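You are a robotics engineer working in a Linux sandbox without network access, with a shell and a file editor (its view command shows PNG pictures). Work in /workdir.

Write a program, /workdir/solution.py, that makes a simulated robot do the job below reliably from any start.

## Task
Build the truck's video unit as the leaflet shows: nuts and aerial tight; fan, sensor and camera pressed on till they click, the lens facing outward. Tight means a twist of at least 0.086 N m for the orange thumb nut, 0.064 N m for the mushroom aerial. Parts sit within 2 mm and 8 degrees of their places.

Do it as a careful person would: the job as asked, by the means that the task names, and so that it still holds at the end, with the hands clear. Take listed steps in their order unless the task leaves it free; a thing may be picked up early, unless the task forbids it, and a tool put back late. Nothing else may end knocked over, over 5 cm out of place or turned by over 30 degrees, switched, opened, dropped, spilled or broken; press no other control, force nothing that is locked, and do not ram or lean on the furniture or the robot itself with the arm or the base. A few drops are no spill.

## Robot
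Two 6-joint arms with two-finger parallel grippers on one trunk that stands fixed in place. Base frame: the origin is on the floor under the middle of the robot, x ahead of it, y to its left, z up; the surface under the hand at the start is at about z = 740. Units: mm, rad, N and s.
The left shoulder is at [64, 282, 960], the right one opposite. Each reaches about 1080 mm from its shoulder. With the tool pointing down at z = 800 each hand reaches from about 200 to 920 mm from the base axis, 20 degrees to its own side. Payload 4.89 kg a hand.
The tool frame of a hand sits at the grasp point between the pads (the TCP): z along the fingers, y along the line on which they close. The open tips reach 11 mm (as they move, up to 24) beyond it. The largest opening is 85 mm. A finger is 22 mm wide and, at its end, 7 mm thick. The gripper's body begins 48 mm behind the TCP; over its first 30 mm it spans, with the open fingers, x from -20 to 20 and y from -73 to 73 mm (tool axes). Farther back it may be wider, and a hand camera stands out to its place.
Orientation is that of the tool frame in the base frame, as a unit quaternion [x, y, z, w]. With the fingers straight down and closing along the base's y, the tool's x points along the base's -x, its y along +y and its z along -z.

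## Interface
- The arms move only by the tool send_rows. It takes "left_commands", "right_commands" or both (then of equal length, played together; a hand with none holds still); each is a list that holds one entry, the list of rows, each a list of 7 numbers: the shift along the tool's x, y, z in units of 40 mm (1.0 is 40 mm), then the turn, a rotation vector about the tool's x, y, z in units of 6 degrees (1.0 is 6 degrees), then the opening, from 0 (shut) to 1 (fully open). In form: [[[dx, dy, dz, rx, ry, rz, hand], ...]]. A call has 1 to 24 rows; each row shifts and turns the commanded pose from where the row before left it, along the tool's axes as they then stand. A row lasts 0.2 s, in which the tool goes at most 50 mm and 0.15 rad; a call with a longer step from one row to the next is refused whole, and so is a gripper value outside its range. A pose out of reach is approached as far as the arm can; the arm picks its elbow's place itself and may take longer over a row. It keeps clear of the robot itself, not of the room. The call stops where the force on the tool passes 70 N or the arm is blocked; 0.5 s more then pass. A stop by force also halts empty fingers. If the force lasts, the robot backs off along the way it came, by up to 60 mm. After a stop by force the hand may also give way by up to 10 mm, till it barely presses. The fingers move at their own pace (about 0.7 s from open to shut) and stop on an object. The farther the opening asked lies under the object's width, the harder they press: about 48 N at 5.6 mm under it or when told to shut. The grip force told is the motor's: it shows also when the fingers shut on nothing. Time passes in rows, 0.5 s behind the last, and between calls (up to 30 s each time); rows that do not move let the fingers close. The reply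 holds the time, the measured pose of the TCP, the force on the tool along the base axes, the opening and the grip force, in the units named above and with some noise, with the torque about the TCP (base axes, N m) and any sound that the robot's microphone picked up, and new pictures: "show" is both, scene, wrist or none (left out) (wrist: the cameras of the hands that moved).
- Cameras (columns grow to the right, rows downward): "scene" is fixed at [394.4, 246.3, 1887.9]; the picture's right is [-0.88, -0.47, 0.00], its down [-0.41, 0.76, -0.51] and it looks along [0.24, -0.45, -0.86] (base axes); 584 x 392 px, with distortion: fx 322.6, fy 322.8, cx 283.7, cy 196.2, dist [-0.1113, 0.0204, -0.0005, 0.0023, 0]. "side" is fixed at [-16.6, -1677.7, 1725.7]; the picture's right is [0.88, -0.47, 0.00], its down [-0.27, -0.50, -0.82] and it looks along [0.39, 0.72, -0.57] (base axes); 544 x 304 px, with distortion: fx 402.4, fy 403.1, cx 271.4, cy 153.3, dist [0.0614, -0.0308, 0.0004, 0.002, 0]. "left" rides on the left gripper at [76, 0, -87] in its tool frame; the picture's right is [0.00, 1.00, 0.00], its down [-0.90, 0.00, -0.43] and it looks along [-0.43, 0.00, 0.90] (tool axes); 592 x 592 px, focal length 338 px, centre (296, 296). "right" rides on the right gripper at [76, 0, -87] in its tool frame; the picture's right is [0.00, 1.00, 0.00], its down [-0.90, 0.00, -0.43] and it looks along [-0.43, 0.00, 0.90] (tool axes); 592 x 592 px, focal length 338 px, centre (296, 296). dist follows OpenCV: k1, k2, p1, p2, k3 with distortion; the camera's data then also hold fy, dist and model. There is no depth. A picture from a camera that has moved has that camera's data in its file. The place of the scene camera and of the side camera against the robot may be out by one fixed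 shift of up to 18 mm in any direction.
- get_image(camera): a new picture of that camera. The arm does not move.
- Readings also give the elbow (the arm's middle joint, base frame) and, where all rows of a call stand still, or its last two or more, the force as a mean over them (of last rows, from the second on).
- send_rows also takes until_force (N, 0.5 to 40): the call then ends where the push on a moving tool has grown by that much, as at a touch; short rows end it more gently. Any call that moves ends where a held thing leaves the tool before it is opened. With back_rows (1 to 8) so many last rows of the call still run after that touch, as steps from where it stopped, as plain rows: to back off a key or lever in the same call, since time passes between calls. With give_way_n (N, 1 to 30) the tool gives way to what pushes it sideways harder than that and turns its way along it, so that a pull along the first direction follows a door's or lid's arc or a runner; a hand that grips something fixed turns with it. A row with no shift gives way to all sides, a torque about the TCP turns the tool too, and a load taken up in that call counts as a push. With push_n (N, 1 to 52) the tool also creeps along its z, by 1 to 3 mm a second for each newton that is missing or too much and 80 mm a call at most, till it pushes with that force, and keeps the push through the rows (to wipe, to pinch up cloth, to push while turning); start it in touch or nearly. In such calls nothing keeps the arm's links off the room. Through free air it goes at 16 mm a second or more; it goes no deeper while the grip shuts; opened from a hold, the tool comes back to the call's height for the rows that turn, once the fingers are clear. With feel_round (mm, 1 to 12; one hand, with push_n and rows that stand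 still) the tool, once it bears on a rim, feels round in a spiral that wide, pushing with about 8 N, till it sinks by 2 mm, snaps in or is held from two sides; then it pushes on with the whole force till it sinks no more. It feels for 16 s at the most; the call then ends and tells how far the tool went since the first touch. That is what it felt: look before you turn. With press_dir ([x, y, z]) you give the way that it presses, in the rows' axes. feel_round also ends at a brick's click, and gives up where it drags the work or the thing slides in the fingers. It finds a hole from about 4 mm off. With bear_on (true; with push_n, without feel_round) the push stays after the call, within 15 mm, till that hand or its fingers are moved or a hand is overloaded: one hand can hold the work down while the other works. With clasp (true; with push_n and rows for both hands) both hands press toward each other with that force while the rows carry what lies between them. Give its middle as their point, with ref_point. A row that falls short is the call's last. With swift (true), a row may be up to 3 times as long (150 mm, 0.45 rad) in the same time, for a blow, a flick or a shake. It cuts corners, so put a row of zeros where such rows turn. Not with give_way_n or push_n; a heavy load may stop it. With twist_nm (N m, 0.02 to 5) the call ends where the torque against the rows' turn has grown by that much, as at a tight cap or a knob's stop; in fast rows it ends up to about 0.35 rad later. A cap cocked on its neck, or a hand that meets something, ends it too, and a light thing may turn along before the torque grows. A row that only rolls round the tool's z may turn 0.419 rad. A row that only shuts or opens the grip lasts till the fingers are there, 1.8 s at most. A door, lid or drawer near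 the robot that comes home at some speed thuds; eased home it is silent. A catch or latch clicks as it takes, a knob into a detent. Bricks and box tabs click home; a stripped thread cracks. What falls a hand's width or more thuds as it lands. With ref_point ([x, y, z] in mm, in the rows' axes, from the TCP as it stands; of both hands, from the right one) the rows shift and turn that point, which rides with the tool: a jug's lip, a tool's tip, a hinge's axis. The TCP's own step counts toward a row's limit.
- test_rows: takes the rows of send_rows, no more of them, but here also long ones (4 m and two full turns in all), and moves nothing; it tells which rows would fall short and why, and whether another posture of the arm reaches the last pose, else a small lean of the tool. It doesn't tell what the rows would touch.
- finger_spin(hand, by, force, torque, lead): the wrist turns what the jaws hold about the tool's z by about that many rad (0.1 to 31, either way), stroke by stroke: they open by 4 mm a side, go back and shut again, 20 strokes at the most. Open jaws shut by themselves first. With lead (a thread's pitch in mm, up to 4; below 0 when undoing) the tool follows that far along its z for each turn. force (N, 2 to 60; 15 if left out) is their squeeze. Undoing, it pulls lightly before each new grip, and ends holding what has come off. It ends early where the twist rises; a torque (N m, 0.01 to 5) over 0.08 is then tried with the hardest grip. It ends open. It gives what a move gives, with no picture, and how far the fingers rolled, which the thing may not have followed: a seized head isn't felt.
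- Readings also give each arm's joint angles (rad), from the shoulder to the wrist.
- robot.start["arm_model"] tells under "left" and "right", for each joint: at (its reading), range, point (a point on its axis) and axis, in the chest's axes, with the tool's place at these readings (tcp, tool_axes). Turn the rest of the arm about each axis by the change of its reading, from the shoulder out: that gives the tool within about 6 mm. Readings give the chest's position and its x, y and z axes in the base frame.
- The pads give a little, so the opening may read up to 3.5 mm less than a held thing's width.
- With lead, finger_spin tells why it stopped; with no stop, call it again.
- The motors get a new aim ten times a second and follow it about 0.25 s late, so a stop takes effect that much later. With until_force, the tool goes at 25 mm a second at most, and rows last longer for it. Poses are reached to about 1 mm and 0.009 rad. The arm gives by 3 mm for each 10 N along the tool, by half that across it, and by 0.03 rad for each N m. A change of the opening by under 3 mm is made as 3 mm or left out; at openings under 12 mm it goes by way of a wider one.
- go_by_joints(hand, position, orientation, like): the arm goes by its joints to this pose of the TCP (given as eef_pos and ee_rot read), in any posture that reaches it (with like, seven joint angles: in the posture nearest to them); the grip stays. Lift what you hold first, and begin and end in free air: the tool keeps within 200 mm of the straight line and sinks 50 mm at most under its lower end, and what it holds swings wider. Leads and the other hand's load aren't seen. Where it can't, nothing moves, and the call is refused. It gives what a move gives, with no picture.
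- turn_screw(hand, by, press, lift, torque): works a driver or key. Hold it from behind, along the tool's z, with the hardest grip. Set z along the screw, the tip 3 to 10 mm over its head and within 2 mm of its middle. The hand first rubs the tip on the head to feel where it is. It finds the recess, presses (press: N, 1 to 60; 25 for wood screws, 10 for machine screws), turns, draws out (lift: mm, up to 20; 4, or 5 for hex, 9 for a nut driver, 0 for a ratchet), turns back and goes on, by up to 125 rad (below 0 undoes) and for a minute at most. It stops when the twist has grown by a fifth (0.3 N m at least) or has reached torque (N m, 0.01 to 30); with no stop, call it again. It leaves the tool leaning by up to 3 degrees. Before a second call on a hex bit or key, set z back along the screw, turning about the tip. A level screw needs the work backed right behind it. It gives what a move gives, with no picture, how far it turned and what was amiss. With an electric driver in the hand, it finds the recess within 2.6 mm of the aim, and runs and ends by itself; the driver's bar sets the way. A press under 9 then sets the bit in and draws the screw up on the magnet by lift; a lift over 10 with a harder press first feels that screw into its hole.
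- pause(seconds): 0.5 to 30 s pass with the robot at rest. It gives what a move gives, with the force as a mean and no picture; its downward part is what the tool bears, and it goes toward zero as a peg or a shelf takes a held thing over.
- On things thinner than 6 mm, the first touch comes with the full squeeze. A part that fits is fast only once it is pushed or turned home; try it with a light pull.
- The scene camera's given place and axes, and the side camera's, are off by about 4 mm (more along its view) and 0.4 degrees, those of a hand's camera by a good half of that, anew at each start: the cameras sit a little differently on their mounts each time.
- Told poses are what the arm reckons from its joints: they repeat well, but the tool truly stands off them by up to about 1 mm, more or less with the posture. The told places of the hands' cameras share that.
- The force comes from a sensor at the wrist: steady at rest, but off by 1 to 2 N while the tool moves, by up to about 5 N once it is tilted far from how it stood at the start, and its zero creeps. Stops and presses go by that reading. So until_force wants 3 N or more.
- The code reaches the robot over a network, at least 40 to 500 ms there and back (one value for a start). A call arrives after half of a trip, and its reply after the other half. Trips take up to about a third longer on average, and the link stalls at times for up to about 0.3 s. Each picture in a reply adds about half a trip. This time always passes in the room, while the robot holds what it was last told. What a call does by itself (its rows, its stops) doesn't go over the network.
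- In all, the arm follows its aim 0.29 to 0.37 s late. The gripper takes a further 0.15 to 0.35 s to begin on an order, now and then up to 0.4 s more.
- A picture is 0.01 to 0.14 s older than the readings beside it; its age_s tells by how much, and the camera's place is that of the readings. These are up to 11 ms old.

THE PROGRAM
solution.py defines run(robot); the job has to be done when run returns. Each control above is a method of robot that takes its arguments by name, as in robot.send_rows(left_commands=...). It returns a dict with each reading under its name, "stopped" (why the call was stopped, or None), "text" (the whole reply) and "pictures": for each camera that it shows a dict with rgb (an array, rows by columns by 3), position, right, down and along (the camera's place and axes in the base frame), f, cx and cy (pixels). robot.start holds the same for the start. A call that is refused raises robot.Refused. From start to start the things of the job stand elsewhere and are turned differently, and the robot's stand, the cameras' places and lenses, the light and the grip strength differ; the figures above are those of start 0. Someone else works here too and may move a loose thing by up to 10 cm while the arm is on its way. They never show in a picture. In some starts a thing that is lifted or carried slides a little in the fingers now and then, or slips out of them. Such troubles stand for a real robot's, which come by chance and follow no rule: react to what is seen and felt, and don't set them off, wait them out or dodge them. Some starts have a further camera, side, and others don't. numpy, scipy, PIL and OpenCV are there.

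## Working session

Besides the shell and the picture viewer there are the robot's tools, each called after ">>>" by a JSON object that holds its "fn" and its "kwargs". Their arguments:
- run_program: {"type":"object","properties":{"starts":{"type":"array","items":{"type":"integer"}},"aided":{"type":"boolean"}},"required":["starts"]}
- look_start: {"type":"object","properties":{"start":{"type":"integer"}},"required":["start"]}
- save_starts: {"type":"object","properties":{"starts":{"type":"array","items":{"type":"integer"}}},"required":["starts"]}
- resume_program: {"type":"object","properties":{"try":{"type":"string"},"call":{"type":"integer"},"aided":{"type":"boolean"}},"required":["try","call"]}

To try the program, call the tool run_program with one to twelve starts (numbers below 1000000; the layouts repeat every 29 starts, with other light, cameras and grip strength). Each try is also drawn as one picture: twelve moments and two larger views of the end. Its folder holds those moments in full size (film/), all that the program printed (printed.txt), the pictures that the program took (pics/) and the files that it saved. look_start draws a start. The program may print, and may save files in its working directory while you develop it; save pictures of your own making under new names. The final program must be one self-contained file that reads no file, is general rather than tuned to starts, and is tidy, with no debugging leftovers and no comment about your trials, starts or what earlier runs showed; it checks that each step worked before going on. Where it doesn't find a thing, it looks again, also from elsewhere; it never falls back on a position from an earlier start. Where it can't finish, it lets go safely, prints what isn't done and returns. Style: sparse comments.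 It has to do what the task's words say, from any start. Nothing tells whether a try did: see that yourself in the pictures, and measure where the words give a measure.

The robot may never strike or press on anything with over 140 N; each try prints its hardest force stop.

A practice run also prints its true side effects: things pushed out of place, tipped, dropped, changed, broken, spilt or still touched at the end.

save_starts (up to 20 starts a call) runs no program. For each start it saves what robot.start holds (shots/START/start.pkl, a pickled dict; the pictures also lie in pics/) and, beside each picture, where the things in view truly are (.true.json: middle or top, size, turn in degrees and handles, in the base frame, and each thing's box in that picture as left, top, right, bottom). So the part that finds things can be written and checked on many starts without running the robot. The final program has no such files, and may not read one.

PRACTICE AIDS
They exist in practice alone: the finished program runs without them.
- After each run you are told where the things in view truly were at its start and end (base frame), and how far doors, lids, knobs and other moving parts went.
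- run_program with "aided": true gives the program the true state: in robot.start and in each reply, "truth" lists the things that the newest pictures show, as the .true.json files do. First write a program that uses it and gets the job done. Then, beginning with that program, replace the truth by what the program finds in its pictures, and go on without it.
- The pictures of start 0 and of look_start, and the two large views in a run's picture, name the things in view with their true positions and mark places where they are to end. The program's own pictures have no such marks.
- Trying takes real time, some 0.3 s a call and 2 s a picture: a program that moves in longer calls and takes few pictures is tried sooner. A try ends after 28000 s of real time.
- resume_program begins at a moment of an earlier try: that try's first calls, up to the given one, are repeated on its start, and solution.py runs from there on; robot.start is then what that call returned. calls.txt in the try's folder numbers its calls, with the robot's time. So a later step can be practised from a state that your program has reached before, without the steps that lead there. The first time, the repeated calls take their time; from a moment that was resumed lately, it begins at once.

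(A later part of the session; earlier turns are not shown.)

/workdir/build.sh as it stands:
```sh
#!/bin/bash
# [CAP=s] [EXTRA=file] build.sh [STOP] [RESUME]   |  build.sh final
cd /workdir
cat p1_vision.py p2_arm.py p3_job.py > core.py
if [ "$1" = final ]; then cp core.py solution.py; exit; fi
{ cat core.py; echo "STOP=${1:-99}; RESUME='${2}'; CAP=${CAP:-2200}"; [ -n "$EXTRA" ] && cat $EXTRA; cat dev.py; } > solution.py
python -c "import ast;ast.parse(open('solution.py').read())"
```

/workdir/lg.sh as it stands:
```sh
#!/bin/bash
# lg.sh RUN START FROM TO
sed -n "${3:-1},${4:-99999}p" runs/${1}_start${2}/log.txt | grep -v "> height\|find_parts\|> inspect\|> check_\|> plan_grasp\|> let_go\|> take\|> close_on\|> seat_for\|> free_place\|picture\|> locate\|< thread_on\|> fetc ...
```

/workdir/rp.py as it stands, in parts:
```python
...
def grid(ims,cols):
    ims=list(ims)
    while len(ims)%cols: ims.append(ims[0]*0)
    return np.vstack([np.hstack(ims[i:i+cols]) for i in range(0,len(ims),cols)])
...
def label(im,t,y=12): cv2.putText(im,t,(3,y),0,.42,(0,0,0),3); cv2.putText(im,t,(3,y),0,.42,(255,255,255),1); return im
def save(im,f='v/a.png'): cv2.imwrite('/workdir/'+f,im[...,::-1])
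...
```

```bash
cd /workdir; sed -i 's/o\[:5\]/o[:8]/; s/o\[-5:\]/o[-8:]/' m6.py; python m6.py; cat > m7.py <<'E'
from rp import *
import sys
ims=[]
for a in sys.argv[1:]:
    im=cv2.imread('shots/%s/pics/000_%s.png'%(a[:-1],'left' if a[-1]=='L' else 'right'))[...,::-1]
    ims.append(label(cv2.resize(im[:440],(400,297)).copy(),a))
save(grid(ims,4))
E
```

```text
189 starts
a median 0.19 low 1077L:0.06 1054R:0.07 163R:0.10 1025R:0.11 1L:0.11 1047R:0.11 1120L:0.11 1150L:0.11 high 1147R:0.28 1011R:0.28 1087R:0.28 27L:0.28 1123R:0.28 1116L:0.30 1109L:0.31 27R:0.31
b median 0.37 low 1054R:0.27 1007L:0.28 1126R:0.28 1027R:0.28 1120L:0.28 1104R:0.28 1077L:0.29 1L:0.29 high 1061R:0.45 12R:0.45 23R:0.45 27R:0.46 1011R:0.46 1155L:0.47 1155R:0.49 1077R:0.50
light median 4.93 low 26R:4.61 1112L:4.62 1061R:4.62 1025R:4.64 1149L:4.66 1079L:4.67 1094R:4.67 1122L:4.68 high 1111R:5.20 5L:5.20 153R:5.21 28L:5.23 1039L:5.26 1071L:5.27 1132L:5.30 1013L:5.42
sat median 0.00 low 0L:0.00 0R:0.00 1157R:0.00 1R:0.00 1157L:0.00 1156L:0.00 1155R:0.00 3R:0.00 high 1111R:0.02 1063R:0.03 1071L:0.04 1116L:0.05 1128R:0.05 1132L:0.22 153R:0.50 1013L:0.56
noise median 2.17 low 1002R:0.61 1149L:0.61 1020L:0.62 1070R:0.62 1120L:0.64 1013R:0.64 6R:0.64 1006R:0.64 high 1001R:10.70 1137R:12.74 1027L:13.12 1010R:13.58 1111R:14.03 1152R:14.66 1007R:15.00 1091R:17.11
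sharp median 1.70 low 6R:1.42 1113L:1.43 26R:1.43 1096R:1.44 1084L:1.44 1054L:1.45 1020L:1.45 1082R:1.46 high 1075L:1.97 19R:1.97 1016L:1.99 1109L:2.00 4L:2.00 1018L:2.01 1090R:2.05 1138L:2.07
found 0.656084656084656 wrong []
```

```bash
cd /workdir && python m7.py 1013L 1132L 1077L 1054R 1155L 1109L 1112L 1061R 1116L 1113L 1138L 1091R
```

```text
(no output)
```

View /workdir/v/a.png

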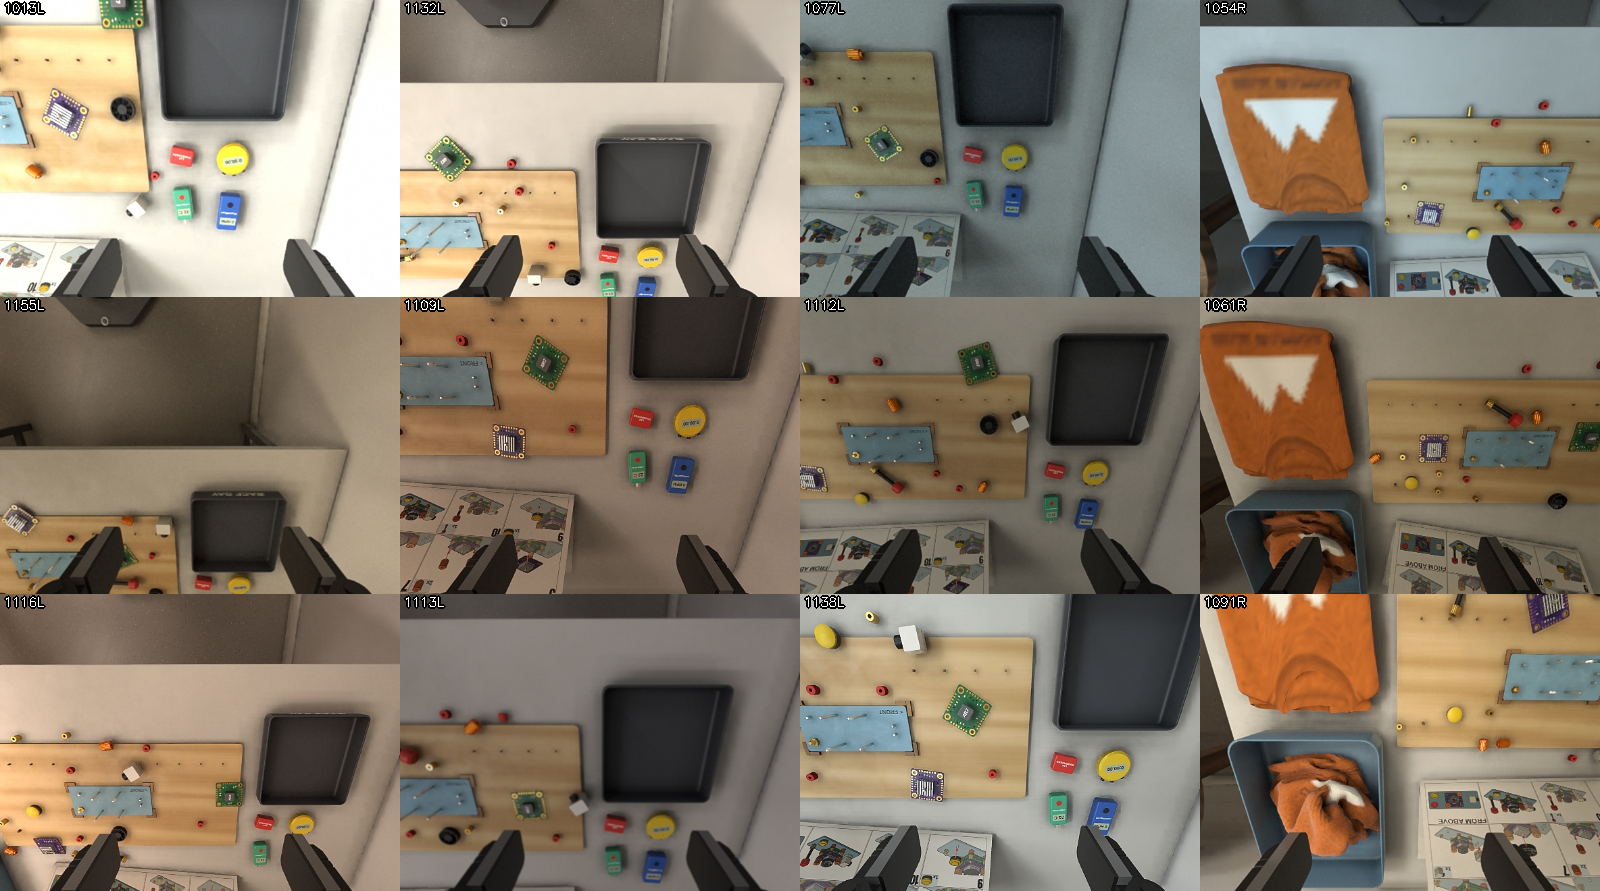

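```bash
cd /workdir && for i in 1 2 3; do cp p${i}_*.py bak/p${i}_v4.py; done && ./build.sh 99 && grep -c "DROPS" solution.py
```

```text
0
```

>>> {"fn": "run_program", "kwargs": {"starts": [163,1013,1132,1077,1054,1155,1109,1112,1061,1113,1138,1071], "aided": true}}

```text
start 163: the program ran to its end; ended at 1397 s after 700 calls; force stops 0; side effects: none; picture: runs/035_start163/film.png
truly, at the start (base frame, mm): red grommet middle [627.0, 289.0, 751.0], turned -4.0 degrees; brass standoff middle [617.0, -42.0, 753.0], turned 142.0 degrees; red grommet middle [551.0, 152.0, 751.0], turned -170.0 degrees; brass standoff middle [639.0, -191.0, 753.0], turned 13.0 degrees; red grommet middle [621.0, 216.0, 751.0], turned 127.0 degrees; red grommet middle [695.0, 127.0, 745.0], turned 123.0 degrees; green power board middle [555.0, 248.0, 752.0], turned 164.0 degrees; purple transmitter board middle [473.0, 18.0, 756.0], turned -65.0 degrees; orange thumb nut middle [670.0, -44.0, 754.0], turned -89.0 degrees; orange thumb nut middle [667.0, -11.0, 754.0], turned -174.0 degrees; round fan middle [447.0, 87.0, 750.0], turned -161.0 degrees; white camera middle [688.0, 180.0, 758.0], turned -41.0 degrees; yellow position sensor middle [620.0, -100.0, 753.0], turned -81.0 degrees; mushroom aerial middle [455.0, -106.0, 752.0], turned 163.0 degrees; orange club t-shirt middle [782.0, -321.0, 779.0], its own corners (two of the hem, then the upper outer ends) [[777.0, -402.0, 746.0], [759.0, -326.0, 745.0], [880.0, -305.0, 745.0], [709.0, -382.0, 747.0]], the middle of its top edge [835.0, -230.0, 745.0], 17% lying open; washing basket middle [792.0, -330.0, 782.0], turned 0.0 degrees
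truly, at the end (base frame, mm): green power board middle [566.0, 54.0, 767.0], turned -90.0 degrees; purple transmitter board middle [565.0, 54.0, 787.0], turned -90.0 degrees; orange thumb nut middle [545.0, 74.0, 789.0], turned 140.0 degrees; orange thumb nut middle [586.0, 34.0, 789.0], turned -172.0 degrees; round fan middle [565.0, 54.0, 795.0], turned 172.0 degrees; white camera middle [565.0, 117.0, 765.0], turned -89.0 degrees; yellow position sensor middle [549.0, -4.0, 758.0], turned -50.0 degrees; mushroom aerial middle [583.0, -8.0, 789.0], turned -170.0 degrees; folded club t-shirt middle [501.0, -328.0, 771.0], turned -89.0 degrees; caddy middle [482.0, 417.0, 757.0], turned -90.0 degrees; folded club t-shirt middle [499.0, -336.0, 750.0], turned -91.0 degrees; stopwatch middle [621.0, 437.0, 748.0], turned -82.0 degrees; transponder middle [615.0, 360.0, 748.0], turned -102.0 degrees; thermometer middle [699.0, 360.0, 749.0], turned -84.0 degrees; tachometer middle [710.0, 435.0, 749.0], turned -95.0 degrees
the fingers did not get the sensor; trying again
placed 16 t 1397 cpu 64

start 1013: the program ran to its end; ended at 1391 s after 669 calls; force stops 0; side effects: none; picture: runs/035_start1013/film.png
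truly, at the start (base frame, mm): red grommet middle [748.0, 316.0, 745.0], turned 92.0 degrees; brass standoff middle [660.0, -133.0, 753.0], turned 54.0 degrees; red grommet middle [554.0, 66.0, 751.0], turned -25.0 degrees; brass standoff middle [599.0, 120.0, 753.0], turned -32.0 degrees; red grommet middle [603.0, -141.0, 751.0], turned 39.0 degrees; brass standoff middle [701.0, -192.0, 753.0], turned -42.0 degrees; red grommet middle [626.0, -97.0, 751.0], turned -102.0 degrees; brass standoff middle [534.0, -108.0, 747.0], turned -11.0 degrees; green power board middle [531.0, 293.0, 750.0], turned 1.0 degrees; purple transmitter board middle [657.0, 196.0, 756.0], turned -33.0 degrees; orange thumb nut middle [740.0, 131.0, 754.0], turned -43.0 degrees; orange thumb nut middle [558.0, 131.0, 754.0], turned 44.0 degrees; round fan middle [649.0, 281.0, 751.0], turned 115.0 degrees; white camera middle [801.0, 281.0, 754.0], turned 125.0 degrees; yellow position sensor middle [769.0, -65.0, 753.0], turned 94.0 degrees; mushroom aerial middle [783.0, -144.0, 753.0], turned -12.0 degrees
truly, at the end (base frame, mm): green power board middle [665.0, 53.0, 767.0], turned -90.0 degrees; purple transmitter board middle [666.0, 53.0, 787.0], turned -90.0 degrees; orange thumb nut middle [645.0, 73.0, 789.0], turned 44.0 degrees; orange thumb nut middle [686.0, 33.0, 789.0], turned -147.0 degrees; round fan middle [666.0, 53.0, 795.0], turned 124.0 degrees; white camera middle [665.0, 116.0, 765.0], turned -90.0 degrees; yellow position sensor middle [649.0, -5.0, 758.0], turned 131.0 degrees; mushroom aerial middle [683.0, -9.0, 789.0], turned -103.0 degrees; caddy middle [582.0, 417.0, 757.0], turned -90.0 degrees; folded club t-shirt middle [601.0, -328.0, 771.0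], turned -89.0 degrees; folded club t-shirt middle [599.0, -336.0, 750.0], turned -91.0 degrees; stopwatch middle [721.0, 437.0, 748.0], turned -82.0 degrees; transponder middle [715.0, 360.0, 748.0], turned -102.0 degrees
placed 16 t 1391 cpu 44

start 1132: the program ran to its end; ended at 1470 s after 645 calls; force stops 0; side effects: none; picture: runs/035_start1132/film.png
truly, at the start (base frame, mm): red grommet middle [541.0, 207.0, 745.0], turned -96.0 degrees; brass standoff middle [537.0, -189.0, 747.0], turned 73.0 degrees; red grommet middle [586.0, 214.0, 751.0], turned -109.0 degrees; brass standoff middle [618.0, 181.0, 753.0], turned 5.0 degrees; red grommet middle [693.0, 256.0, 751.0], turned -127.0 degrees; brass standoff middle [622.0, -106.0, 753.0], turned -112.0 degrees; red grommet middle [739.0, 111.0, 751.0], turned 56.0 degrees; brass standoff middle [604.0, 112.0, 753.0], turned -168.0 degrees; green power board middle [534.0, 112.0, 750.0], turned -52.0 degrees; purple transmitter board middle [765.0, -116.0, 756.0], turned -131.0 degrees; orange thumb nut middle [616.0, -48.0, 754.0], turned -167.0 degrees; orange thumb nut middle [584.0, 3.0, 754.0], turned -49.0 degrees; round fan middle [770.0, 290.0, 751.0], turned -33.0 degrees; white camera middle [757.0, 223.0, 760.0], turned 178.0 degrees; yellow position sensor middle [531.0, -54.0, 747.0], turned -44.0 degrees; mushroom aerial middle [723.0, -34.0, 756.0], turned 101.0 degrees
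truly, at the end (base frame, mm): green power board middle [665.0, 54.0, 767.0], turned -90.0 degrees; purple transmitter board middle [665.0, 54.0, 787.0], turned -89.0 degrees; orange thumb nut middle [686.0, 35.0, 789.0], turned -150.0 degrees; orange thumb nut middle [646.0, 74.0, 789.0], turned 104.0 degrees; round fan middle [665.0, 54.0, 795.0], turned -50.0 degrees; white camera middle [665.0, 117.0, 765.0], turned -90.0 degrees; yellow position sensor middle [649.0, -4.0, 758.0], turned 172.0 degrees; mushroom aerial middle [683.0, -7.0, 789.0], turned -103.0 degrees; caddy middle [582.0, 417.0, 757.0], turned -90.0 degrees; folded club t-shirt middle [601.0, -328.0, 771.0], turned -89.0 degrees; folded club t-shirt middle [599.0, -336.0, 750.0], turned -91.0 degrees; stopwatch middle [721.0, 437.0, 748.0], turned -82.0 degrees; transponder middle [715.0, 360.0, 748.0], turned -102.0 degrees
placed 16 t 1470 cpu 44

start 1077: the program ran to its end; ended at 1326 s after 676 calls; force stops 0; side effects: none; picture: runs/035_start1077/film.png
truly, at the start (base frame, mm): red grommet middle [766.0, 288.0, 751.0], turned 167.0 degrees; brass standoff middle [799.0, -198.0, 747.0], turned -93.0 degrees; red grommet middle [613.0, -1.0, 751.0], turned 71.0 degrees; brass standoff middle [636.0, 170.0, 753.0], turned -142.0 degrees; red grommet middle [595.0, 101.0, 751.0], turned -38.0 degrees; brass standoff middle [796.0, 127.0, 747.0], turned 73.0 degrees; red grommet middle [556.0, 70.0, 751.0], turned 134.0 degrees; brass standoff middle [746.0, -185.0, 753.0], turned 159.0 degrees; green power board middle [696.0, 198.0, 752.0], turned 29.0 degrees; purple transmitter board middle [531.0, -77.0, 754.0], turned -57.0 degrees; orange thumb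 nut middle [687.0, -185.0, 754.0], turned 109.0 degrees; orange thumb nut middle [558.0, 190.0, 754.0], turned -1.0 degrees; round fan middle [721.0, 279.0, 751.0], turned 119.0 degrees; white camera middle [557.0, 111.0, 760.0], turned -64.0 degrees; yellow position sensor middle [715.0, -76.0, 753.0], turned -90.0 degrees; mushroom aerial middle [785.0, -1.0, 753.0], turned 14.0 degrees
truly, at the end (base frame, mm): red grommet middle [686.0, 76.0, 756.0], turned 169.0 degrees; red grommet middle [646.0, 75.0, 756.0], turned 26.0 degrees; brass standoff middle [646.0, 76.0, 770.0], turned 63.0 degrees; brass standoff middle [686.0, 76.0, 770.0], turned 103.0 degrees; green power board middle [666.0, 55.0, 767.0], turned -90.0 degrees; purple transmitter board middle [666.0, 56.0, 787.0], turned -90.0 degrees; orange thumb nut middle [686.0, 36.0, 789.0], turned -135.0 degrees; orange thumb nut middle [646.0, 76.0, 789.0], turned 38.0 degrees; round fan middle [666.0, 56.0, 795.0], turned 98.0 degrees; white camera middle [666.0, 119.0, 765.0], turned -90.0 degrees; yellow position sensor middle [650.0, -2.0, 758.0], turned -51.0 degrees; mushroom aerial middle [684.0, -6.0, 789.0], turned -71.0 degrees; caddy middle [582.0, 417.0, 757.0], turned -90.0 degrees; folded club t-shirt middle [601.0, -328.0, 771.0], turned -89.0 degrees; folded club t-shirt middle [599.0, -336.0, 750.0], turned -91.0 degrees; stopwatch middle [721.0, 437.0, 748.0], turned -82.0 degrees
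placed 16 t 1326 cpu 68

start 1054: the program ran to its end; ended at 1440 s after 702 calls; force stops 0; side effects: none; picture: runs/035_start1054/film.png
truly, at the start (base frame, mm): red grommet middle [701.0, 175.0, 751.0], turned -49.0 degrees; brass standoff middle [619.0, -159.0, 753.0], turned 1.0 degrees; red grommet middle [484.0, 62.0, 745.0], turned -166.0 degrees; brass standoff middle [536.0, -145.0, 753.0], turned 26.0 degrees; red grommet middle [510.0, -12.0, 751.0], turned -176.0 degrees; brass standoff middle [694.0, -192.0, 753.0], turned 138.0 degrees; red grommet middle [670.0, 134.0, 751.0], turned 130.0 degrees; brass standoff middle [493.0, -54.0, 745.0], turned -90.0 degrees; green power board middle [487.0, 220.0, 751.0], turned 15.0 degrees; purple transmitter board middle [681.0, -110.0, 756.0], turned 82.0 degrees; orange thumb nut middle [548.0, 77.0, 754.0], turned 114.0 degrees; orange thumb nut middle [695.0, 222.0, 754.0], turned 62.0 degrees; round fan middle [580.0, 236.0, 751.0], turned 107.0 degrees; white camera middle [572.0, 287.0, 760.0], turned 27.0 degrees; yellow position sensor middle [722.0, -20.0, 753.0], turned -70.0 degrees; mushroom aerial middle [680.0, 40.0, 755.0], turned 153.0 degrees
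truly, at the end (base frame, mm): red grommet middle [595.0, 38.0, 756.0], turned 160.0 degrees; brass standoff middle [596.0, 38.0, 770.0], turned 138.0 degrees; green power board middle [616.0, 58.0, 767.0], turned -90.0 degrees; purple transmitter board middle [615.0, 58.0, 787.0], turned -90.0 degrees; orange thumb nut middle [635.0, 38.0, 789.0], turned 77.0 degrees; orange thumb nut middle [595.0, 78.0, 789.0], turned 46.0 degrees; round fan middle [615.0, 58.0, 795.0], turned -140.0 degrees; white camera middle [615.0, 121.0, 765.0], turned -90.0 degrees; yellow position sensor middle [598.0, 0.0, 758.0], turned -25.0 degrees; mushroom aerial middle [633.0, -4.0, 789.0], turned 78.0 degrees; caddy middle [532.0, 417.0, 757.0], turned -90.0 degrees; folded club t-shirt middle [551.0, -328.0, 771.0], turned -89.0 degrees; folded club t-shirt middle [549.0, -336.0, 750.0], turned -91.0 degrees; stopwatch middle [671.0, 437.0, 748.0], turned -82.0 degrees; transponder middle [665.0, 360.0, 748.0], turned -102.0 degrees; thermometer middle [749.0, 360.0, 749.0], turned -84.0 degrees
the fingers did not get the standoff; trying again
there is no way to take the sensor; trying again
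placed 16 t 1440 cpu 64

start 1155: the program ran to its end; ended at 1475 s after 687 calls; force stops 0; side effects: none; picture: runs/035_start1155/film.png
truly, at the start (base frame, mm): red grommet middle [699.0, 106.0, 751.0], turned -128.0 degrees; brass standoff middle [823.0, -7.0, 753.0], turned 13.0 degrees; red grommet middle [893.0, 195.0, 745.0], turned 158.0 degrees; brass standoff middle [847.0, -144.0, 753.0], turned -127.0 degrees; red grommet middle [696.0, 158.0, 751.0], turned -169.0 degrees; brass standoff middle [633.0, -71.0, 747.0], turned -168.0 degrees; red grommet middle [740.0, 258.0, 751.0], turned -171.0 degrees; green power board middle [748.0, 195.0, 752.0], turned 116.0 degrees; purple transmitter board middle [661.0, 20.0, 756.0], turned 44.0 degrees; orange thumb nut middle [657.0, 221.0, 754.0], turned 161.0 degrees; orange thumb nut middle [846.0, 137.0, 754.0], turned -92.0 degrees; round fan middle [849.0, 256.0, 751.0], turned 125.0 degrees; white camera middle [668.0, 289.0, 760.0], turned 179.0 degrees; yellow position sensor middle [876.0, 45.0, 753.0], turned -59.0 degrees; mushroom aerial middle [810.0, 190.0, 756.0], turned -88.0 degrees; folded club t-shirt middle [701.0, -328.0, 771.0], turned -89.0 degrees
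truly, at the end (base frame, mm): red grommet middle [792.0, 31.0, 756.0], turned -107.0 degrees; brass standoff middle [792.0, 31.0, 770.0], turned -8.0 degrees; red grommet middle [752.0, 32.0, 756.0], turned 176.0 degrees; brass standoff middle [752.0, 32.0, 770.0], turned 94.0 degrees; green power board middle [772.0, 51.0, 767.0], turned -92.0 degrees; purple transmitter board middle [773.0, 52.0, 787.0], turned -92.0 degrees; orange thumb nut middle [792.0, 31.0, 789.0], turned 71.0 degrees; orange thumb nut middle [753.0, 72.0, 789.0], turned 40.0 degrees; round fan middle [773.0, 52.0, 795.0], turned 99.0 degrees; white camera middle [775.0, 115.0, 765.0], turned -92.0 degrees; yellow position sensor middle [754.0, -6.0, 758.0], turned -22.0 degrees; mushroom aerial middle [788.0, -11.0, 789.0], turned 75.0 degrees; caddy middle [682.0, 417.0, 757.0], turned -90.0 degrees; folded club t-shirt middle [701.0, -328.0, 771.0], turned -89.0 degrees; folded club t-shirt middle [699.0, -336.0, 750.0], turned -91.0 degrees
the fingers did not get the green board; trying again
placed 16 t 1475 cpu 66

start 1109: the program ran to its end; ended at 1516 s after 651 calls; force stops 0; side effects: none; picture: runs/035_start1109/film.png
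truly, at the start (base frame, mm): red grommet middle [514.0, 105.0, 751.0], turned -177.0 degrees; brass standoff middle [500.0, -189.0, 753.0], turned -47.0 degrees; red grommet middle [632.0, 251.0, 751.0], turned 10.0 degrees; brass standoff middle [481.0, -122.0, 753.0], turned 82.0 degrees; red grommet middle [637.0, -32.0, 751.0], turned -171.0 degrees; brass standoff middle [468.0, -150.0, 753.0], turned 94.0 degrees; red grommet middle [513.0, 13.0, 751.0], turned -7.0 degrees; green power board middle [541.0, 216.0, 752.0], turned 148.0 degrees; purple transmitter board middle [654.0, 145.0, 756.0], turned 81.0 degrees; orange thumb nut middle [674.0, -211.0, 748.0], turned -99.0 degrees; orange thumb nut middle [645.0, -105.0, 754.0], turned 165.0 degrees; round fan middle [458.0, -34.0, 751.0], turned 9.0 degrees; white camera middle [460.0, 154.0, 760.0], turned 97.0 degrees; yellow position sensor middle [454.0, 52.0, 753.0], turned -55.0 degrees; mushroom aerial middle [409.0, -106.0, 749.0], turned 10.0 degrees; folded club t-shirt middle [501.0, -328.0, 771.0], turned -89.0 degrees
truly, at the end (base frame, mm): brass standoff middle [586.0, 74.0, 770.0], turned -70.0 degrees; brass standoff middle [546.0, 73.0, 770.0], turned 8.0 degrees; red grommet middle [586.0, 74.0, 756.0], turned -58.0 degrees; green power board middle [565.0, 54.0, 767.0], turned -90.0 degrees; purple transmitter board middle [566.0, 53.0, 787.0], turned -90.0 degrees; orange thumb nut middle [586.0, 34.0, 789.0], turned 157.0 degrees; orange thumb nut middle [546.0, 74.0, 789.0], turned 154.0 degrees; round fan middle [566.0, 53.0, 795.0], turned -13.0 degrees; white camera middle [566.0, 117.0, 765.0], turned -90.0 degrees; yellow position sensor middle [549.0, -4.0, 758.0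], turned -22.0 degrees; mushroom aerial middle [583.0, -8.0, 789.0], turned 70.0 degrees; folded club t-shirt middle [501.0, -328.0, 771.0], turned -89.0 degrees; caddy middle [482.0, 417.0, 757.0], turned -90.0 degrees; folded club t-shirt middle [499.0, -336.0, 750.0], turned -91.0 degrees; stopwatch middle [621.0, 437.0, 748.0], turned -82.0 degrees; transponder middle [615.0, 360.0, 748.0], turned -102.0 degrees
the fingers did not get the grommet; trying again
placed 16 t 1516 cpu 70

start 1112: the program ran to its end; ended at 1367 s after 707 calls; force stops 0; side effects: none; picture: runs/035_start1112/film.png
truly, at the start (base frame, mm): red grommet middle [701.0, 175.0, 751.0], turned -49.0 degrees; brass standoff middle [619.0, -159.0, 753.0], turned 1.0 degrees; red grommet middle [484.0, 62.0, 745.0], turned -166.0 degrees; brass standoff middle [536.0, -145.0, 753.0], turned 26.0 degrees; red grommet middle [510.0, -12.0, 751.0], turned -176.0 degrees; brass standoff middle [694.0, -192.0, 753.0], turned 138.0 degrees; red grommet middle [670.0, 134.0, 751.0], turned 130.0 degrees; brass standoff middle [493.0, -54.0, 745.0], turned -90.0 degrees; green power board middle [487.0, 220.0, 751.0], turned 15.0 degrees; purple transmitter board middle [681.0, -110.0, 756.0], turned 82.0 degrees; orange thumb nut middle [548.0, 77.0, 754.0], turned 114.0 degrees; orange thumb nut middle [695.0, 222.0, 754.0], turned 62.0 degrees; round fan middle [580.0, 236.0, 751.0], turned 107.0 degrees; white camera middle [572.0, 287.0, 760.0], turned 27.0 degrees; yellow position sensor middle [722.0, -20.0, 753.0], turned -70.0 degrees; mushroom aerial middle [680.0, 40.0, 755.0], turned 153.0 degrees
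truly, at the end (base frame, mm): red grommet middle [597.0, 35.0, 756.0], turned -160.0 degrees; brass standoff middle [598.0, 35.0, 770.0], turned 135.0 degrees; green power board middle [617.0, 56.0, 767.0], turned -90.0 degrees; purple transmitter board middle [618.0, 56.0, 787.0], turned -90.0 degrees; orange thumb nut middle [637.0, 36.0, 789.0], turned -144.0 degrees; orange thumb nut middle [597.0, 76.0, 789.0], turned 43.0 degrees; round fan middle [618.0, 56.0, 795.0], turned -144.0 degrees; white camera middle [617.0, 119.0, 765.0], turned -89.0 degrees; yellow position sensor middle [600.0, -2.0, 758.0], turned -27.0 degrees; mushroom aerial middle [634.0, -6.0, 789.0], turned 78.0 degrees; caddy middle [532.0, 417.0, 757.0], turned -90.0 degrees; folded club t-shirt middle [551.0, -328.0, 771.0], turned -89.0 degrees; folded club t-shirt middle [549.0, -336.0, 750.0], turned -91.0 degrees; stopwatch middle [671.0, 437.0, 748.0], turned -82.0 degrees; transponder middle [665.0, 360.0, 748.0], turned -102.0 degrees; thermometer middle [749.0, 360.0, 749.0], turned -84.0 degrees
the part slipped out of the fingers; trying again
the part slipped out of the fingers; trying again
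placed 16 t 1367 cpu 71

start 1061: the program ran to its end; ended at 1327 s after 655 calls; force stops 0; side effects: none; picture: runs/035_start1061/film.png
truly, at the start (base frame, mm): red grommet middle [432.0, 178.0, 745.0], turned 110.0 degrees; brass standoff middle [577.0, -136.0, 753.0], turned -18.0 degrees; red grommet middle [437.0, 60.0, 745.0], turned 68.0 degrees; brass standoff middle [610.0, -68.0, 753.0], turned 121.0 degrees; red grommet middle [623.0, -14.0, 751.0], turned 92.0 degrees; brass standoff middle [646.0, -67.0, 753.0], turned -105.0 degrees; red grommet middle [459.0, 263.0, 751.0], turned 138.0 degrees; brass standoff middle [664.0, 10.0, 753.0], turned 177.0 degrees; green power board middle [544.0, 193.0, 752.0], turned -90.0 degrees; purple transmitter board middle [565.0, -80.0, 756.0], turned -90.0 degrees; orange thumb nut middle [580.0, -185.0, 754.0], turned 38.0 degrees; orange thumb nut middle [509.0, 90.0, 754.0], turned 112.0 degrees; round fan middle [670.0, 175.0, 751.0], turned 149.0 degrees; white camera middle [543.0, 251.0, 760.0], turned 130.0 degrees; yellow position sensor middle [629.0, -119.0, 753.0], turned 41.0 degrees; mushroom aerial middle [501.0, 32.0, 756.0], turned -119.0 degrees
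truly, at the end (base frame, mm): green power board middle [560.0, 53.0, 767.0], turned -90.0 degrees; purple transmitter board middle [560.0, 53.0, 787.0], turned -90.0 degrees; orange thumb nut middle [581.0, 33.0, 789.0], turned -141.0 degrees; orange thumb nut middle [540.0, 73.0, 789.0], turned 69.0 degrees; round fan middle [560.0, 53.0, 795.0], turned 127.0 degrees; white camera middle [560.0, 116.0, 765.0], turned -89.0 degrees; yellow position sensor middle [544.0, -5.0, 758.0], turned 111.0 degrees; mushroom aerial middle [578.0, -9.0, 789.0], turned -100.0 degrees; folded club t-shirt middle [501.0, -328.0, 771.0], turned -89.0 degrees; caddy middle [482.0, 417.0, 757.0], turned -90.0 degrees; folded club t-shirt middle [499.0, -336.0, 750.0], turned -91.0 degrees; stopwatch middle [621.0, 437.0, 748.0], turned -82.0 degrees; transponder middle [615.0, 360.0, 748.0], turned -102.0 degrees; thermometer middle [699.0, 360.0, 749.0], turned -84.0 degrees; tachometer middle [710.0, 435.0, 749.0], turned -95.0 degrees
placed 16 t 1327 cpu 46

start 1113: the program ran to its end; ended at 1514 s after 692 calls; force stops 0; side effects: none; picture: runs/035_start1113/film.png
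truly, at the start (base frame, mm): red grommet middle [639.0, 121.0, 745.0], turned 112.0 degrees; brass standoff middle [824.0, 113.0, 753.0], turned 63.0 degrees; red grommet middle [835.0, 7.0, 751.0], turned -26.0 degrees; brass standoff middle [711.0, 85.0, 753.0], turned 1.0 degrees; red grommet middle [642.0, 200.0, 746.0], turned 91.0 degrees; brass standoff middle [631.0, -107.0, 747.0], turned -157.0 degrees; red grommet middle [843.0, 258.0, 751.0], turned -114.0 degrees; brass standoff middle [711.0, -11.0, 753.0], turned 125.0 degrees; green power board middle [782.0, 219.0, 752.0], turned -176.0 degrees; purple transmitter board middle [826.0, -81.0, 756.0], turned 116.0 degrees; orange thumb nut middle [634.0, -12.0, 748.0], turned -26.0 degrees; orange thumb nut middle [655.0, 159.0, 754.0], turned -143.0 degrees; round fan middle [839.0, 74.0, 751.0], turned 15.0 degrees; white camera middle [767.0, 300.0, 760.0], turned 31.0 degrees; yellow position sensor middle [899.0, -104.0, 747.0], turned -94.0 degrees; mushroom aerial middle [683.0, 37.0, 755.0], turned -45.0 degrees
truly, at the end (base frame, mm): red grommet middle [745.0, 76.0, 756.0], turned -160.0 degrees; brass standoff middle [745.0, 76.0, 770.0], turned 70.0 degrees; red grommet middle [785.0, 37.0, 756.0], turned -114.0 degrees; brass standoff middle [785.0, 36.0, 770.0], turned -3.0 degrees; red grommet middle [785.0, 76.0, 756.0], turned -89.0 degrees; brass standoff middle [785.0, 76.0, 770.0], turned 27.0 degrees; green power board middle [765.0, 56.0, 767.0], turned -90.0 degrees; purple transmitter board middle [765.0, 56.0, 787.0], turned -90.0 degrees; orange thumb nut middle [785.0, 36.0, 789.0], turned -111.0 degrees; orange thumb nut middle [745.0, 76.0, 789.0], turned 42.0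 degrees; round fan middle [765.0, 56.0, 795.0], turned -1.0 degrees; white camera middle [765.0, 119.0, 765.0], turned -90.0 degrees; yellow position sensor middle [749.0, -2.0, 758.0], turned -59.0 degrees; mushroom aerial middle [783.0, -6.0, 789.0], turned -112.0 degrees; caddy middle [682.0, 417.0, 757.0], turned -90.0 degrees; folded club t-shirt middle [701.0, -328.0, 771.0], turned -89.0 degrees
the part slipped out of the fingers; trying again
placed 16 t 1514 cpu 58

start 1138: the program ran to its end; ended at 1287 s after 625 calls; force stops 0; side effects: none; picture: runs/035_start1138/film.png
truly, at the start (base frame, mm): red grommet middle [514.0, 105.0, 751.0], turned -177.0 degrees; red grommet middle [632.0, 251.0, 751.0], turned 10.0 degrees; red grommet middle [637.0, -32.0, 751.0], turned -171.0 degrees; red grommet middle [513.0, 13.0, 751.0], turned -7.0 degrees; brass standoff middle [434.0, 109.0, 747.0], turned -107.0 degrees; green power board middle [541.0, 216.0, 752.0], turned 148.0 degrees; purple transmitter board middle [654.0, 145.0, 756.0], turned 81.0 degrees; orange thumb nut middle [674.0, -211.0, 748.0], turned -99.0 degrees; orange thumb nut middle [645.0, -105.0, 754.0], turned 165.0 degrees; round fan middle [458.0, -34.0, 751.0], turned 9.0 degrees; white camera middle [460.0, 154.0, 760.0], turned 97.0 degrees; yellow position sensor middle [454.0, 52.0, 753.0], turned -55.0 degrees; mushroom aerial middle [409.0, -106.0, 749.0], turned 10.0 degrees; orange club t-shirt middle [782.0, -321.0, 779.0], its own corners (two of the hem, then the upper outer ends) [[777.0, -402.0, 746.0], [759.0, -326.0, 745.0], [880.0, -305.0, 745.0], [709.0, -382.0, 747.0]], the middle of its top edge [835.0, -230.0, 745.0], 17%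 lying open; washing basket middle [792.0, -330.0, 782.0], turned 0.0 degrees; transponder middle [615.0, 360.0, 748.0], turned -102.0 degrees
truly, at the end (base frame, mm): brass standoff middle [583.0, 76.0, 770.0], turned 46.0 degrees; red grommet middle [543.0, 76.0, 756.0], turned -92.0 degrees; brass standoff middle [543.0, 76.0, 770.0], turned -6.0 degrees; green power board middle [563.0, 57.0, 767.0], turned -90.0 degrees; purple transmitter board middle [563.0, 56.0, 787.0], turned -90.0 degrees; orange thumb nut middle [583.0, 36.0, 789.0], turned 123.0 degrees; orange thumb nut middle [543.0, 76.0, 789.0], turned 134.0 degrees; round fan middle [563.0, 56.0, 795.0], turned -61.0 degrees; white camera middle [563.0, 119.0, 765.0], turned -90.0 degrees; yellow position sensor middle [547.0, -2.0, 758.0], turned -12.0 degrees; mushroom aerial middle [581.0, -6.0, 789.0], turned 66.0 degrees; folded club t-shirt middle [501.0, -328.0, 771.0], turned -89.0 degrees; caddy middle [482.0, 417.0, 757.0], turned -90.0 degrees; folded club t-shirt middle [499.0, -336.0, 750.0], turned -91.0 degrees; stopwatch middle [621.0, 437.0, 748.0], turned -82.0 degrees; transponder middle [615.0, 360.0, 748.0], turned -102.0 degrees
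placed 16 t 1287 cpu 60

start 1071: the program ran to its end; ended at 1540 s after 805 calls; force stops 0; side effects: none; picture: runs/035_start1071/film.png
truly, at the start (base frame, mm): red grommet middle [748.0, 316.0, 745.0], turned 92.0 degrees; brass standoff middle [660.0, -133.0, 753.0], turned 54.0 degrees; red grommet middle [554.0, 66.0, 751.0], turned -25.0 degrees; brass standoff middle [599.0, 120.0, 753.0], turned -32.0 degrees; red grommet middle [603.0, -141.0, 751.0], turned 39.0 degrees; brass standoff middle [701.0, -192.0, 753.0], turned -42.0 degrees; red grommet middle [626.0, -97.0, 751.0], turned -102.0 degrees; brass standoff middle [534.0, -108.0, 747.0], turned -11.0 degrees; green power board middle [531.0, 293.0, 750.0], turned 1.0 degrees; purple transmitter board middle [657.0, 196.0, 756.0], turned -33.0 degrees; orange thumb nut middle [740.0, 131.0, 754.0], turned -43.0 degrees; orange thumb nut middle [558.0, 131.0, 754.0], turned 44.0 degrees; round fan middle [649.0, 281.0, 751.0], turned 115.0 degrees; white camera middle [801.0, 281.0, 754.0], turned 125.0 degrees; yellow position sensor middle [769.0, -65.0, 753.0], turned 94.0 degrees; mushroom aerial middle [783.0, -144.0, 753.0], turned -12.0 degrees
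truly, at the end (base frame, mm): green power board middle [667.0, 58.0, 767.0], turned -89.0 degrees; purple transmitter board middle [667.0, 58.0, 787.0], turned -90.0 degrees; orange thumb nut middle [647.0, 78.0, 789.0], turned 42.0 degrees; orange thumb nut middle [687.0, 38.0, 789.0], turned -140.0 degrees; round fan middle [667.0, 58.0, 795.0], turned 119.0 degrees; white camera middle [667.0, 121.0, 765.0], turned -89.0 degrees; yellow position sensor middle [651.0, 0.0, 758.0], turned 166.0 degrees; mushroom aerial middle [685.0, -4.0, 789.0], turned -130.0 degrees; caddy middle [582.0, 417.0, 757.0], turned -90.0 degrees; folded club t-shirt middle [601.0, -328.0, 771.0], turned -89.0 degrees; folded club t-shirt middle [599.0, -336.0, 750.0], turned -91.0 degrees; stopwatch middle [721.0, 437.0, 748.0], turned -82.0 degrees; transponder middle [715.0, 360.0, 748.0], turned -102.0 degrees
the part slipped out of the fingers; trying again
there is no way to take the sensor; trying again
there is no way to take the sensor; trying again
there is no way to take the sensor; trying again
there is no way to take the sensor; trying again
placed 16 t 1540 cpu 73
```

```bash
cd /workdir; for s in 1054 1071; do echo == $s; grep -n "TROUBLE\|< locate <sensor\|< plan_grasp\|> shift\|> put_aside\|> search" runs/035_start$s/log.txt | awk -F: -v a=$(grep -n "step 14" runs/035_start$s/log.txt | head -1 | cut -d: -f1) '$1>a' | sed -E 's/ +/ /g' | cut -c1-170 | head -36; done; python summ.py 035 | tail -30
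```

```text
== 1054
1117: < locate <sensor 721.4 -17.3 752.9 ax[-0. 0. 1.] s0.28 low745.9> truth [722.0, -18.0, 753.0] tilt 0 yaw -70.0
1120:!!! TROUBLE there is no way to take the sensor
1127: > search [sensor]
1142: < locate <sensor 721.5 -17.6 754.8 ax[ 0.14 -0.02 0.99] s0.26 low746.1> truth [722.0, -18.0, 753.0] tilt 0 yaw -70.0
1145: < plan_grasp G(P(724.0 -17.9 772.8|z[-0.14 0.02 -0.99] h176) w24 cost1.6 risk0.0)
1214: < plan_grasp G(P(694.9 61.5 774.0|z[ 0. -0. -1.] h48) w22 cost2.0 risk0.0)
== 1071
1065: < locate <sensor 771.1 -62.1 752.6 ax[-0. 0. 1.] s0.33 low745.6> truth [771.0, -62.0, 753.0] tilt 0 yaw 94.0
1068: < plan_grasp G(P(771.1 -62.1 770.9|z[ 0. -0. -1.] h-178) w24 cost0.5 risk0.0)
1089:!!! TROUBLE the part slipped out of the fingers
1097: > search [sensor]
1114: < locate <sensor 664.8 9.3 757.6 ax[-0. 0. 1.] s0.44 low750.6> truth [665.0, 10.0, 758.0] tilt 0 yaw 134.0
1117:!!! TROUBLE there is no way to take the sensor
1124: > search [sensor]
1141: < locate <sensor 664.5 9.3 757.6 ax[0. 0. 1.] s0.38 low750.6> truth [665.0, 10.0, 758.0] tilt 0 yaw 134.0
1144:!!! TROUBLE there is no way to take the sensor
1151: > search [sensor]
1171: < locate <sensor 666.1 11.1 758.1 ax[-0. -0. 1.] s0.41 low751.1> truth [665.0, 10.0, 758.0] tilt 0 yaw 134.0
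1174:!!! TROUBLE there is no way to take the sensor
1181: > search [sensor]
1188: > search [sensor]
1213: < locate <sensor 666.1 11.1 758.1 ax[-0. -0. 1.] s0.42 low751.1> truth [665.0, 10.0, 758.0] tilt 0 yaw 134.0
1216:!!! TROUBLE there is no way to take the sensor
1223: > search [sensor]
1230: > search [sensor]
1257: < locate <sensor 664.8 10.0 760.1 ax[ 0.02 -0.06 1. ] s0.48 low752.3> truth [665.0, 10.0, 758.0] tilt 0 yaw 134.0
1260: < plan_grasp G(P(665.9 -0.3 780.2|z[-0.06 0.61 -0.79] h94) w24 cost39.2 risk0.0)
1269: > put_aside []
1292: < locate <sensor 636.8 -76.0 752.6 ax[-0. 0. 1.] s0.28 low745.6> truth [637.0, -76.0, 753.0] tilt 0 yaw 129.0
1295: < plan_grasp G(P(636.8 -76.0 770.9|z[ 0. -0. -1.] h-177) w24 cost0.5 risk0.0)
1359: < plan_grasp G(P(791.8 -142.5 770.5|z[-0. -0.05 -1. ] h178) w8 cost6.5 risk0.0)
1367: > put_aside []
1393: < plan_grasp G(P(699.4 -79.0 773.7|z[ 0.01 0.01 -1. ] h150) w22 cost0.5 risk0.0)
035_start163 0:aside ^26.9 push -0.4 | 1:^-0.4 | 2:^0.6 | 3:^1.6 | 4:^9.8 | 5:^11.4 | 6:^11.8 | 7:aside ^11.7 | 8:aside ^11.8 | 9:^25.9 | 10:sl ^31.0 r17 r16 r1 r0 | 11:sl ^30.7 r17 r16 r2 r0 | 12:^39.9 press [snap 52] | 13:^1.4 press [snap 30] | 14:!the fingers did not get the sensor! SEARCH ^1.8 [snap 15] | 15:sl ^12.5 push 12.4 FEEL 12.6 r15 r0
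035_start1013 0:aside ^-0.0 | 1:^0.3 | 2:^0.6 | 3:^1.9 | 4:^10.4 | 5:^11.5 | 6:^11.7 | 7:^11.7 | 8:^11.6 | 9:^26.8 | 10:sl ^32.6 r17 r16 r2 r0 | 11:sl ^31.4 r17 r16 r2 r0 | 12:^39.9 press [snap 30] | 13:aside ^1.3 press [snap 52] | 14:^1.5 press [snap 30] | 15:sl ^7.3 r15 r0
035_start1054 0:^-0.5 | 1:^-0.0 | 2:^3.0 | 3:^1.7 | 4:^10.5 | 5:!the fingers did not get the standoff! SEARCH ^11.7 | 6:^11.5 | 7:^11.8 | 8:sl ^15.7 | 9:^25.7 | 10:sl ^30.6 r17 r16 r2 r0 | 11:sl ^31.3 r17 r16 r2 r0 | 12:^39.8 press [snap 52] | 13:aside ^1.2 press [snap 30] | 14:!there is no way to take the sensor! SEARCH ^3.1 press [snap 30] | 15:sl ^8.2 r15 r0
035_start1061 0:^38.2 push 9.2 | 1:^37.8 push -0.6 | 2:^31.9 push -0.7 | 3:^0.7 | 4:^10.1 | 5:^11.6 | 6:^11.4 | 7:^11.6 | 8:^11.7 | 9:^25.9 | 10:sl ^31.7 r17 r16 r2 r0 | 11:sl ^31.8 r17 r16 r2 r0 | 12:^40.0 press [snap 30] | 13:^1.0 press [snap 30] | 14:^0.5 press [snap 30] | 15:aside sl ^8.4 r15 r0
035_start1071 0:aside ^-0.1 | 1:^27.3 push -0.2 | 2:^1.5 | 3:^2.0 | 4:^10.4 | 5:^11.2 | 6:^11.8 | 7:^11.3 | 8:^11.5 | 9:^26.4 | 10:sl ^30.4 r17 r16 r2 r0 | 11:sl ^32.4 r17 r16 r2 r0 | 12:^39.9 press [snap 30] | 13:^1.4 press [snap 30] | 14:^!the part slipped out of the fingers! SEARCH !there is no way to take the sensor! SEARCH !there is no way to take the sensor! SEARCH !there is no way to take the sensor! SEARCH SEARCH !there is no way to take the sensor! SEARCH SEARCH aside ^1.4 press [snap 30] | 15:aside sl ^13.3 push 8.7 r15 r0
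035_start1077 0:aside ^-0.1 | 1:^-0.3 | 2:^1.8 | 3:^0.9 | 4:^10.2 | 5:^11.7 | 6:^11.8 | 7:^11.6 | 8:aside ^12.0 | 9:^26.0 | 10:sl ^33.0 r17 r16 r2 r0 | 11:sl ^32.2 r17 r16 r2 r0 | 12:^39.8 press [snap 30] | 13:^1.0 press [snap 30] | 14:^1.1 press [snap 30] | 15:aside sl ^8.3 r15 r0
035_start1109 0:!the fingers did not get the grommet! SEARCH ^-0.2 | 1:^37.4 push -0.8 | 2:^1.9 | 3:^0.3 | 4:^9.9 | 5:^11.9 | 6:^11.5 | 7:^11.6 | 8:^11.6 | 9:^26.1 | 10:sl ^31.0 r17 r16 r2 r0 | 11:aside sl ^30.9 r17 r16 r2 r0 | 12:^40.1 press [snap 30] | 13:^1.3 press [snap 30] | 14:^1.5 [snap 15] | 15:sl ^7.0 r15 r0
035_start1112 0:^-0.3 | 1:^1.9 | 2:^31.6 push -0.5 | 3:^1.8 | 4:^!the part slipped out of the fingers! SEARCH ^10.3 | 5:^11.6 | 6:^10.9 | 7:^11.8 | 8:sl ^16.2 | 9:^26.2 | 10:aside sl ^31.8 r17 r16 r2 r0 | 11:sl ^33.5 r17 r16 r2 r0 | 12:^40.0 press [snap 30] | 13:aside ^!the part slipped out of the fingers! SEARCH ^1.2 press [snap 30] | 14:^1.2 press [snap 30] | 15:sl ^8.2 r15 r0
035_start1113 0:aside ^27.1 push -0.3 | 1:^-0.3 | 2:^1.6 | 3:sl ^10.2 | 4:^9.9 | 5:^11.6 | 6:^11.5 | 7:^11.7 | 8:^11.7 | 9:^25.7 | 10:sl ^31.2 r17 r16 r2 r0 | 11:sl ^!the part slipped out of the fingers! SEARCH sl ^32.4 r17 r16 r2 r0 | 12:^40.0 press [snap 30] | 13:aside ^8.7 push 8.5 FEEL 2.2 press [snap 30] | 14:^1.6 [snap 15] | 15:sl ^10.3 push 9.7 r15 r0
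035_start1132 0:^-0.2 | 1:^27.0 push -0.4 | 2:^1.4 | 3:^-0.0 | 4:^10.1 | 5:^21.9 | 6:^11.6 | 7:^11.6 | 8:aside ^11.6 | 9:^25.9 | 10:aside sl ^31.9 r17 r16 r2 r0 | 11:sl ^31.5 r17 r16 r2 r0 | 12:^39.8 press [snap 30] | 13:^1.0 press [snap 30] | 14:^1.3 press [snap 30] | 15:sl ^12.9 push 7.9 r15 r0
035_start1138 0:^-0.2 | 1:^-0.2 | 2:^1.9 | 3:^1.7 | 4:^10.3 | 5:^11.3 | 6:^11.9 | 7:^11.6 | 8:^11.0 | 9:^26.8 | 10:sl ^30.7 r17 r16 r2 r0 | 11:aside sl ^32.2 r17 r16 r2 r0 | 12:^39.8 press [snap 30] | 13:^1.1 press [snap 30] | 14:^1.8 press [snap 30] | 15:sl ^7.8 r15 r0
035_start1155 0:aside ^-0.3 | 1:^-0.3 | 2:^-0.4 | 3:^0.5 | 4:!the fingers did not get the green board! SEARCH ^9.7 | 5:^38.0 push 11.3 | 6:^11.6 | 7:^11.6 | 8:^11.9 | 9:^26.3 | 10:sl ^32.0 r17 r16 r2 r0 | 11:sl ^33.1 r17 r16 r2 r0 | 12:^40.0 press [snap 52] | 13:aside ^1.1 press [snap 30] | 14:^1.8 press [snap 30] | 15:sl ^13.9 push 13.8 FEEL 8.7 r15 r0
```

```bash
cd /workdir && W=330 ./lg.sh 035 1054 1098 1145 | grep -v "^#"; echo; W=200 ./lg.sh 035 1071 1076 1092
```

```text
< sits True
> press [Step('camera', -58, 0, 0, 1.3, 5, 8)]
CHECKPOINT call 595 step 14 t1200 cpu 58
> install []
> note 
< note [<aerial 679.3 43.4 755.8 ax[0.67 0.74 0.06] s0.28 low745.9>, <sensor 721.4 -17.3 752.9 ax[-0. 0. 1.] s0.28 low745.9>, <sensor 721.4 -17.3 752.9 ax[-0. 0. 1.] s0.28 low745.9>]
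< inspect [<sensor 721.4 -17.3 752.9 ax[-0. 0. 1.] s0.28 low745.9>, <sensor 721.4 -17.3 752.9 ax[-0. 0. 1.] s0.28 low745.9>]
< locate <sensor 721.4 -17.3 752.9 ax[-0. 0. 1.] s0.28 low745.9> truth [722.0, -18.0, 753.0] tilt 0 yaw -70.0
!!! TROUBLE there is no way to take the sensor
> recover []
CHECKPOINT call 603 step 14 t1212 cpu 60
> install []
> search [sensor]
> note 
< note [<aerial 679.5 43.2 755.7 ax[0.67 0.74 0.06] s0.27 low745.9>, <sensor 721.8 -17.5 752.9 ax[0. 0. 1.] s0.26 low745.9>, <sensor 721.8 -17.5 752.9 ax[0. 0. 1.] s0.26 low745.9>]
> note 
< note [<aerial 678.5 42.9 755.8 ax[0.67 0.74 0.06] s0.30 low745.9>, <sensor 721.5 -17.6 754.8 ax[ 0.14 -0.02 0.99] s0.26 low746.1>]
< inspect [<sensor 721.5 -17.6 754.8 ax[ 0.14 -0.02 0.99] s0.26 low746.1>]
< locate <sensor 721.5 -17.6 754.8 ax[ 0.14 -0.02 0.99] s0.26 low746.1> truth [722.0, -18.0, 753.0] tilt 0 yaw -70.0
< plan_grasp G(P(724.0 -17.9 772.8|z[-0.14 0.02 -0.99] h176) w24 cost1.6 risk0.0)

< close_on <sensor 0.3 -0.0 17.6 ax[ 0. -0. -1.] s0.00 low10.6>
> thread_on [Step('sensor', 58, -17, 0, 2, 5, 7.5)]
< seat_for [P(58.0 -17.0 2.0|z[0. 0. 1.] h-50), 0]
#578 t1138.1 right=3 -> [771.5, -62.5, 833.3] F[-0.5, -0.2, -0.8] w24.1 
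#579 t1140.7 right=5 -> [702.7, 85.9, 832.8] F[-0.5, -0.6, 0.0] w24.1 
< check_hold <sensor 0.5 -0.3 17.6 ax[ 0.06 0. -1. ] s0.59 low10.5>
< check_mount P(667.6 58.1 750.6|z[0. 0. 1.] h-90) yaw -90.10 True
#582 t1143.9 right=3 -> [654.0, 1.0, 833.7] F[-0.5, -0.1, -0.1] w24.1 
#583 t1145.2 right=1 -> [653.7, 1.0, 790.0] F[-0.1, -0.5, 0.1] w0.0 stopped in row 1 (right hand): the held thing left the tool SYNC
!!! TROUBLE the part slipped out of the fingers
> recover []
#584 t1147.8 right=1 -> [653.2, 1.6, 790.2] F[-0.5, -0.2, 0.3] w7.9 
#585 t1149.1 right=3 -> [653.1, 1.4, 834.4] F[-0.3, -0.2, -0.4] w7.9 
```

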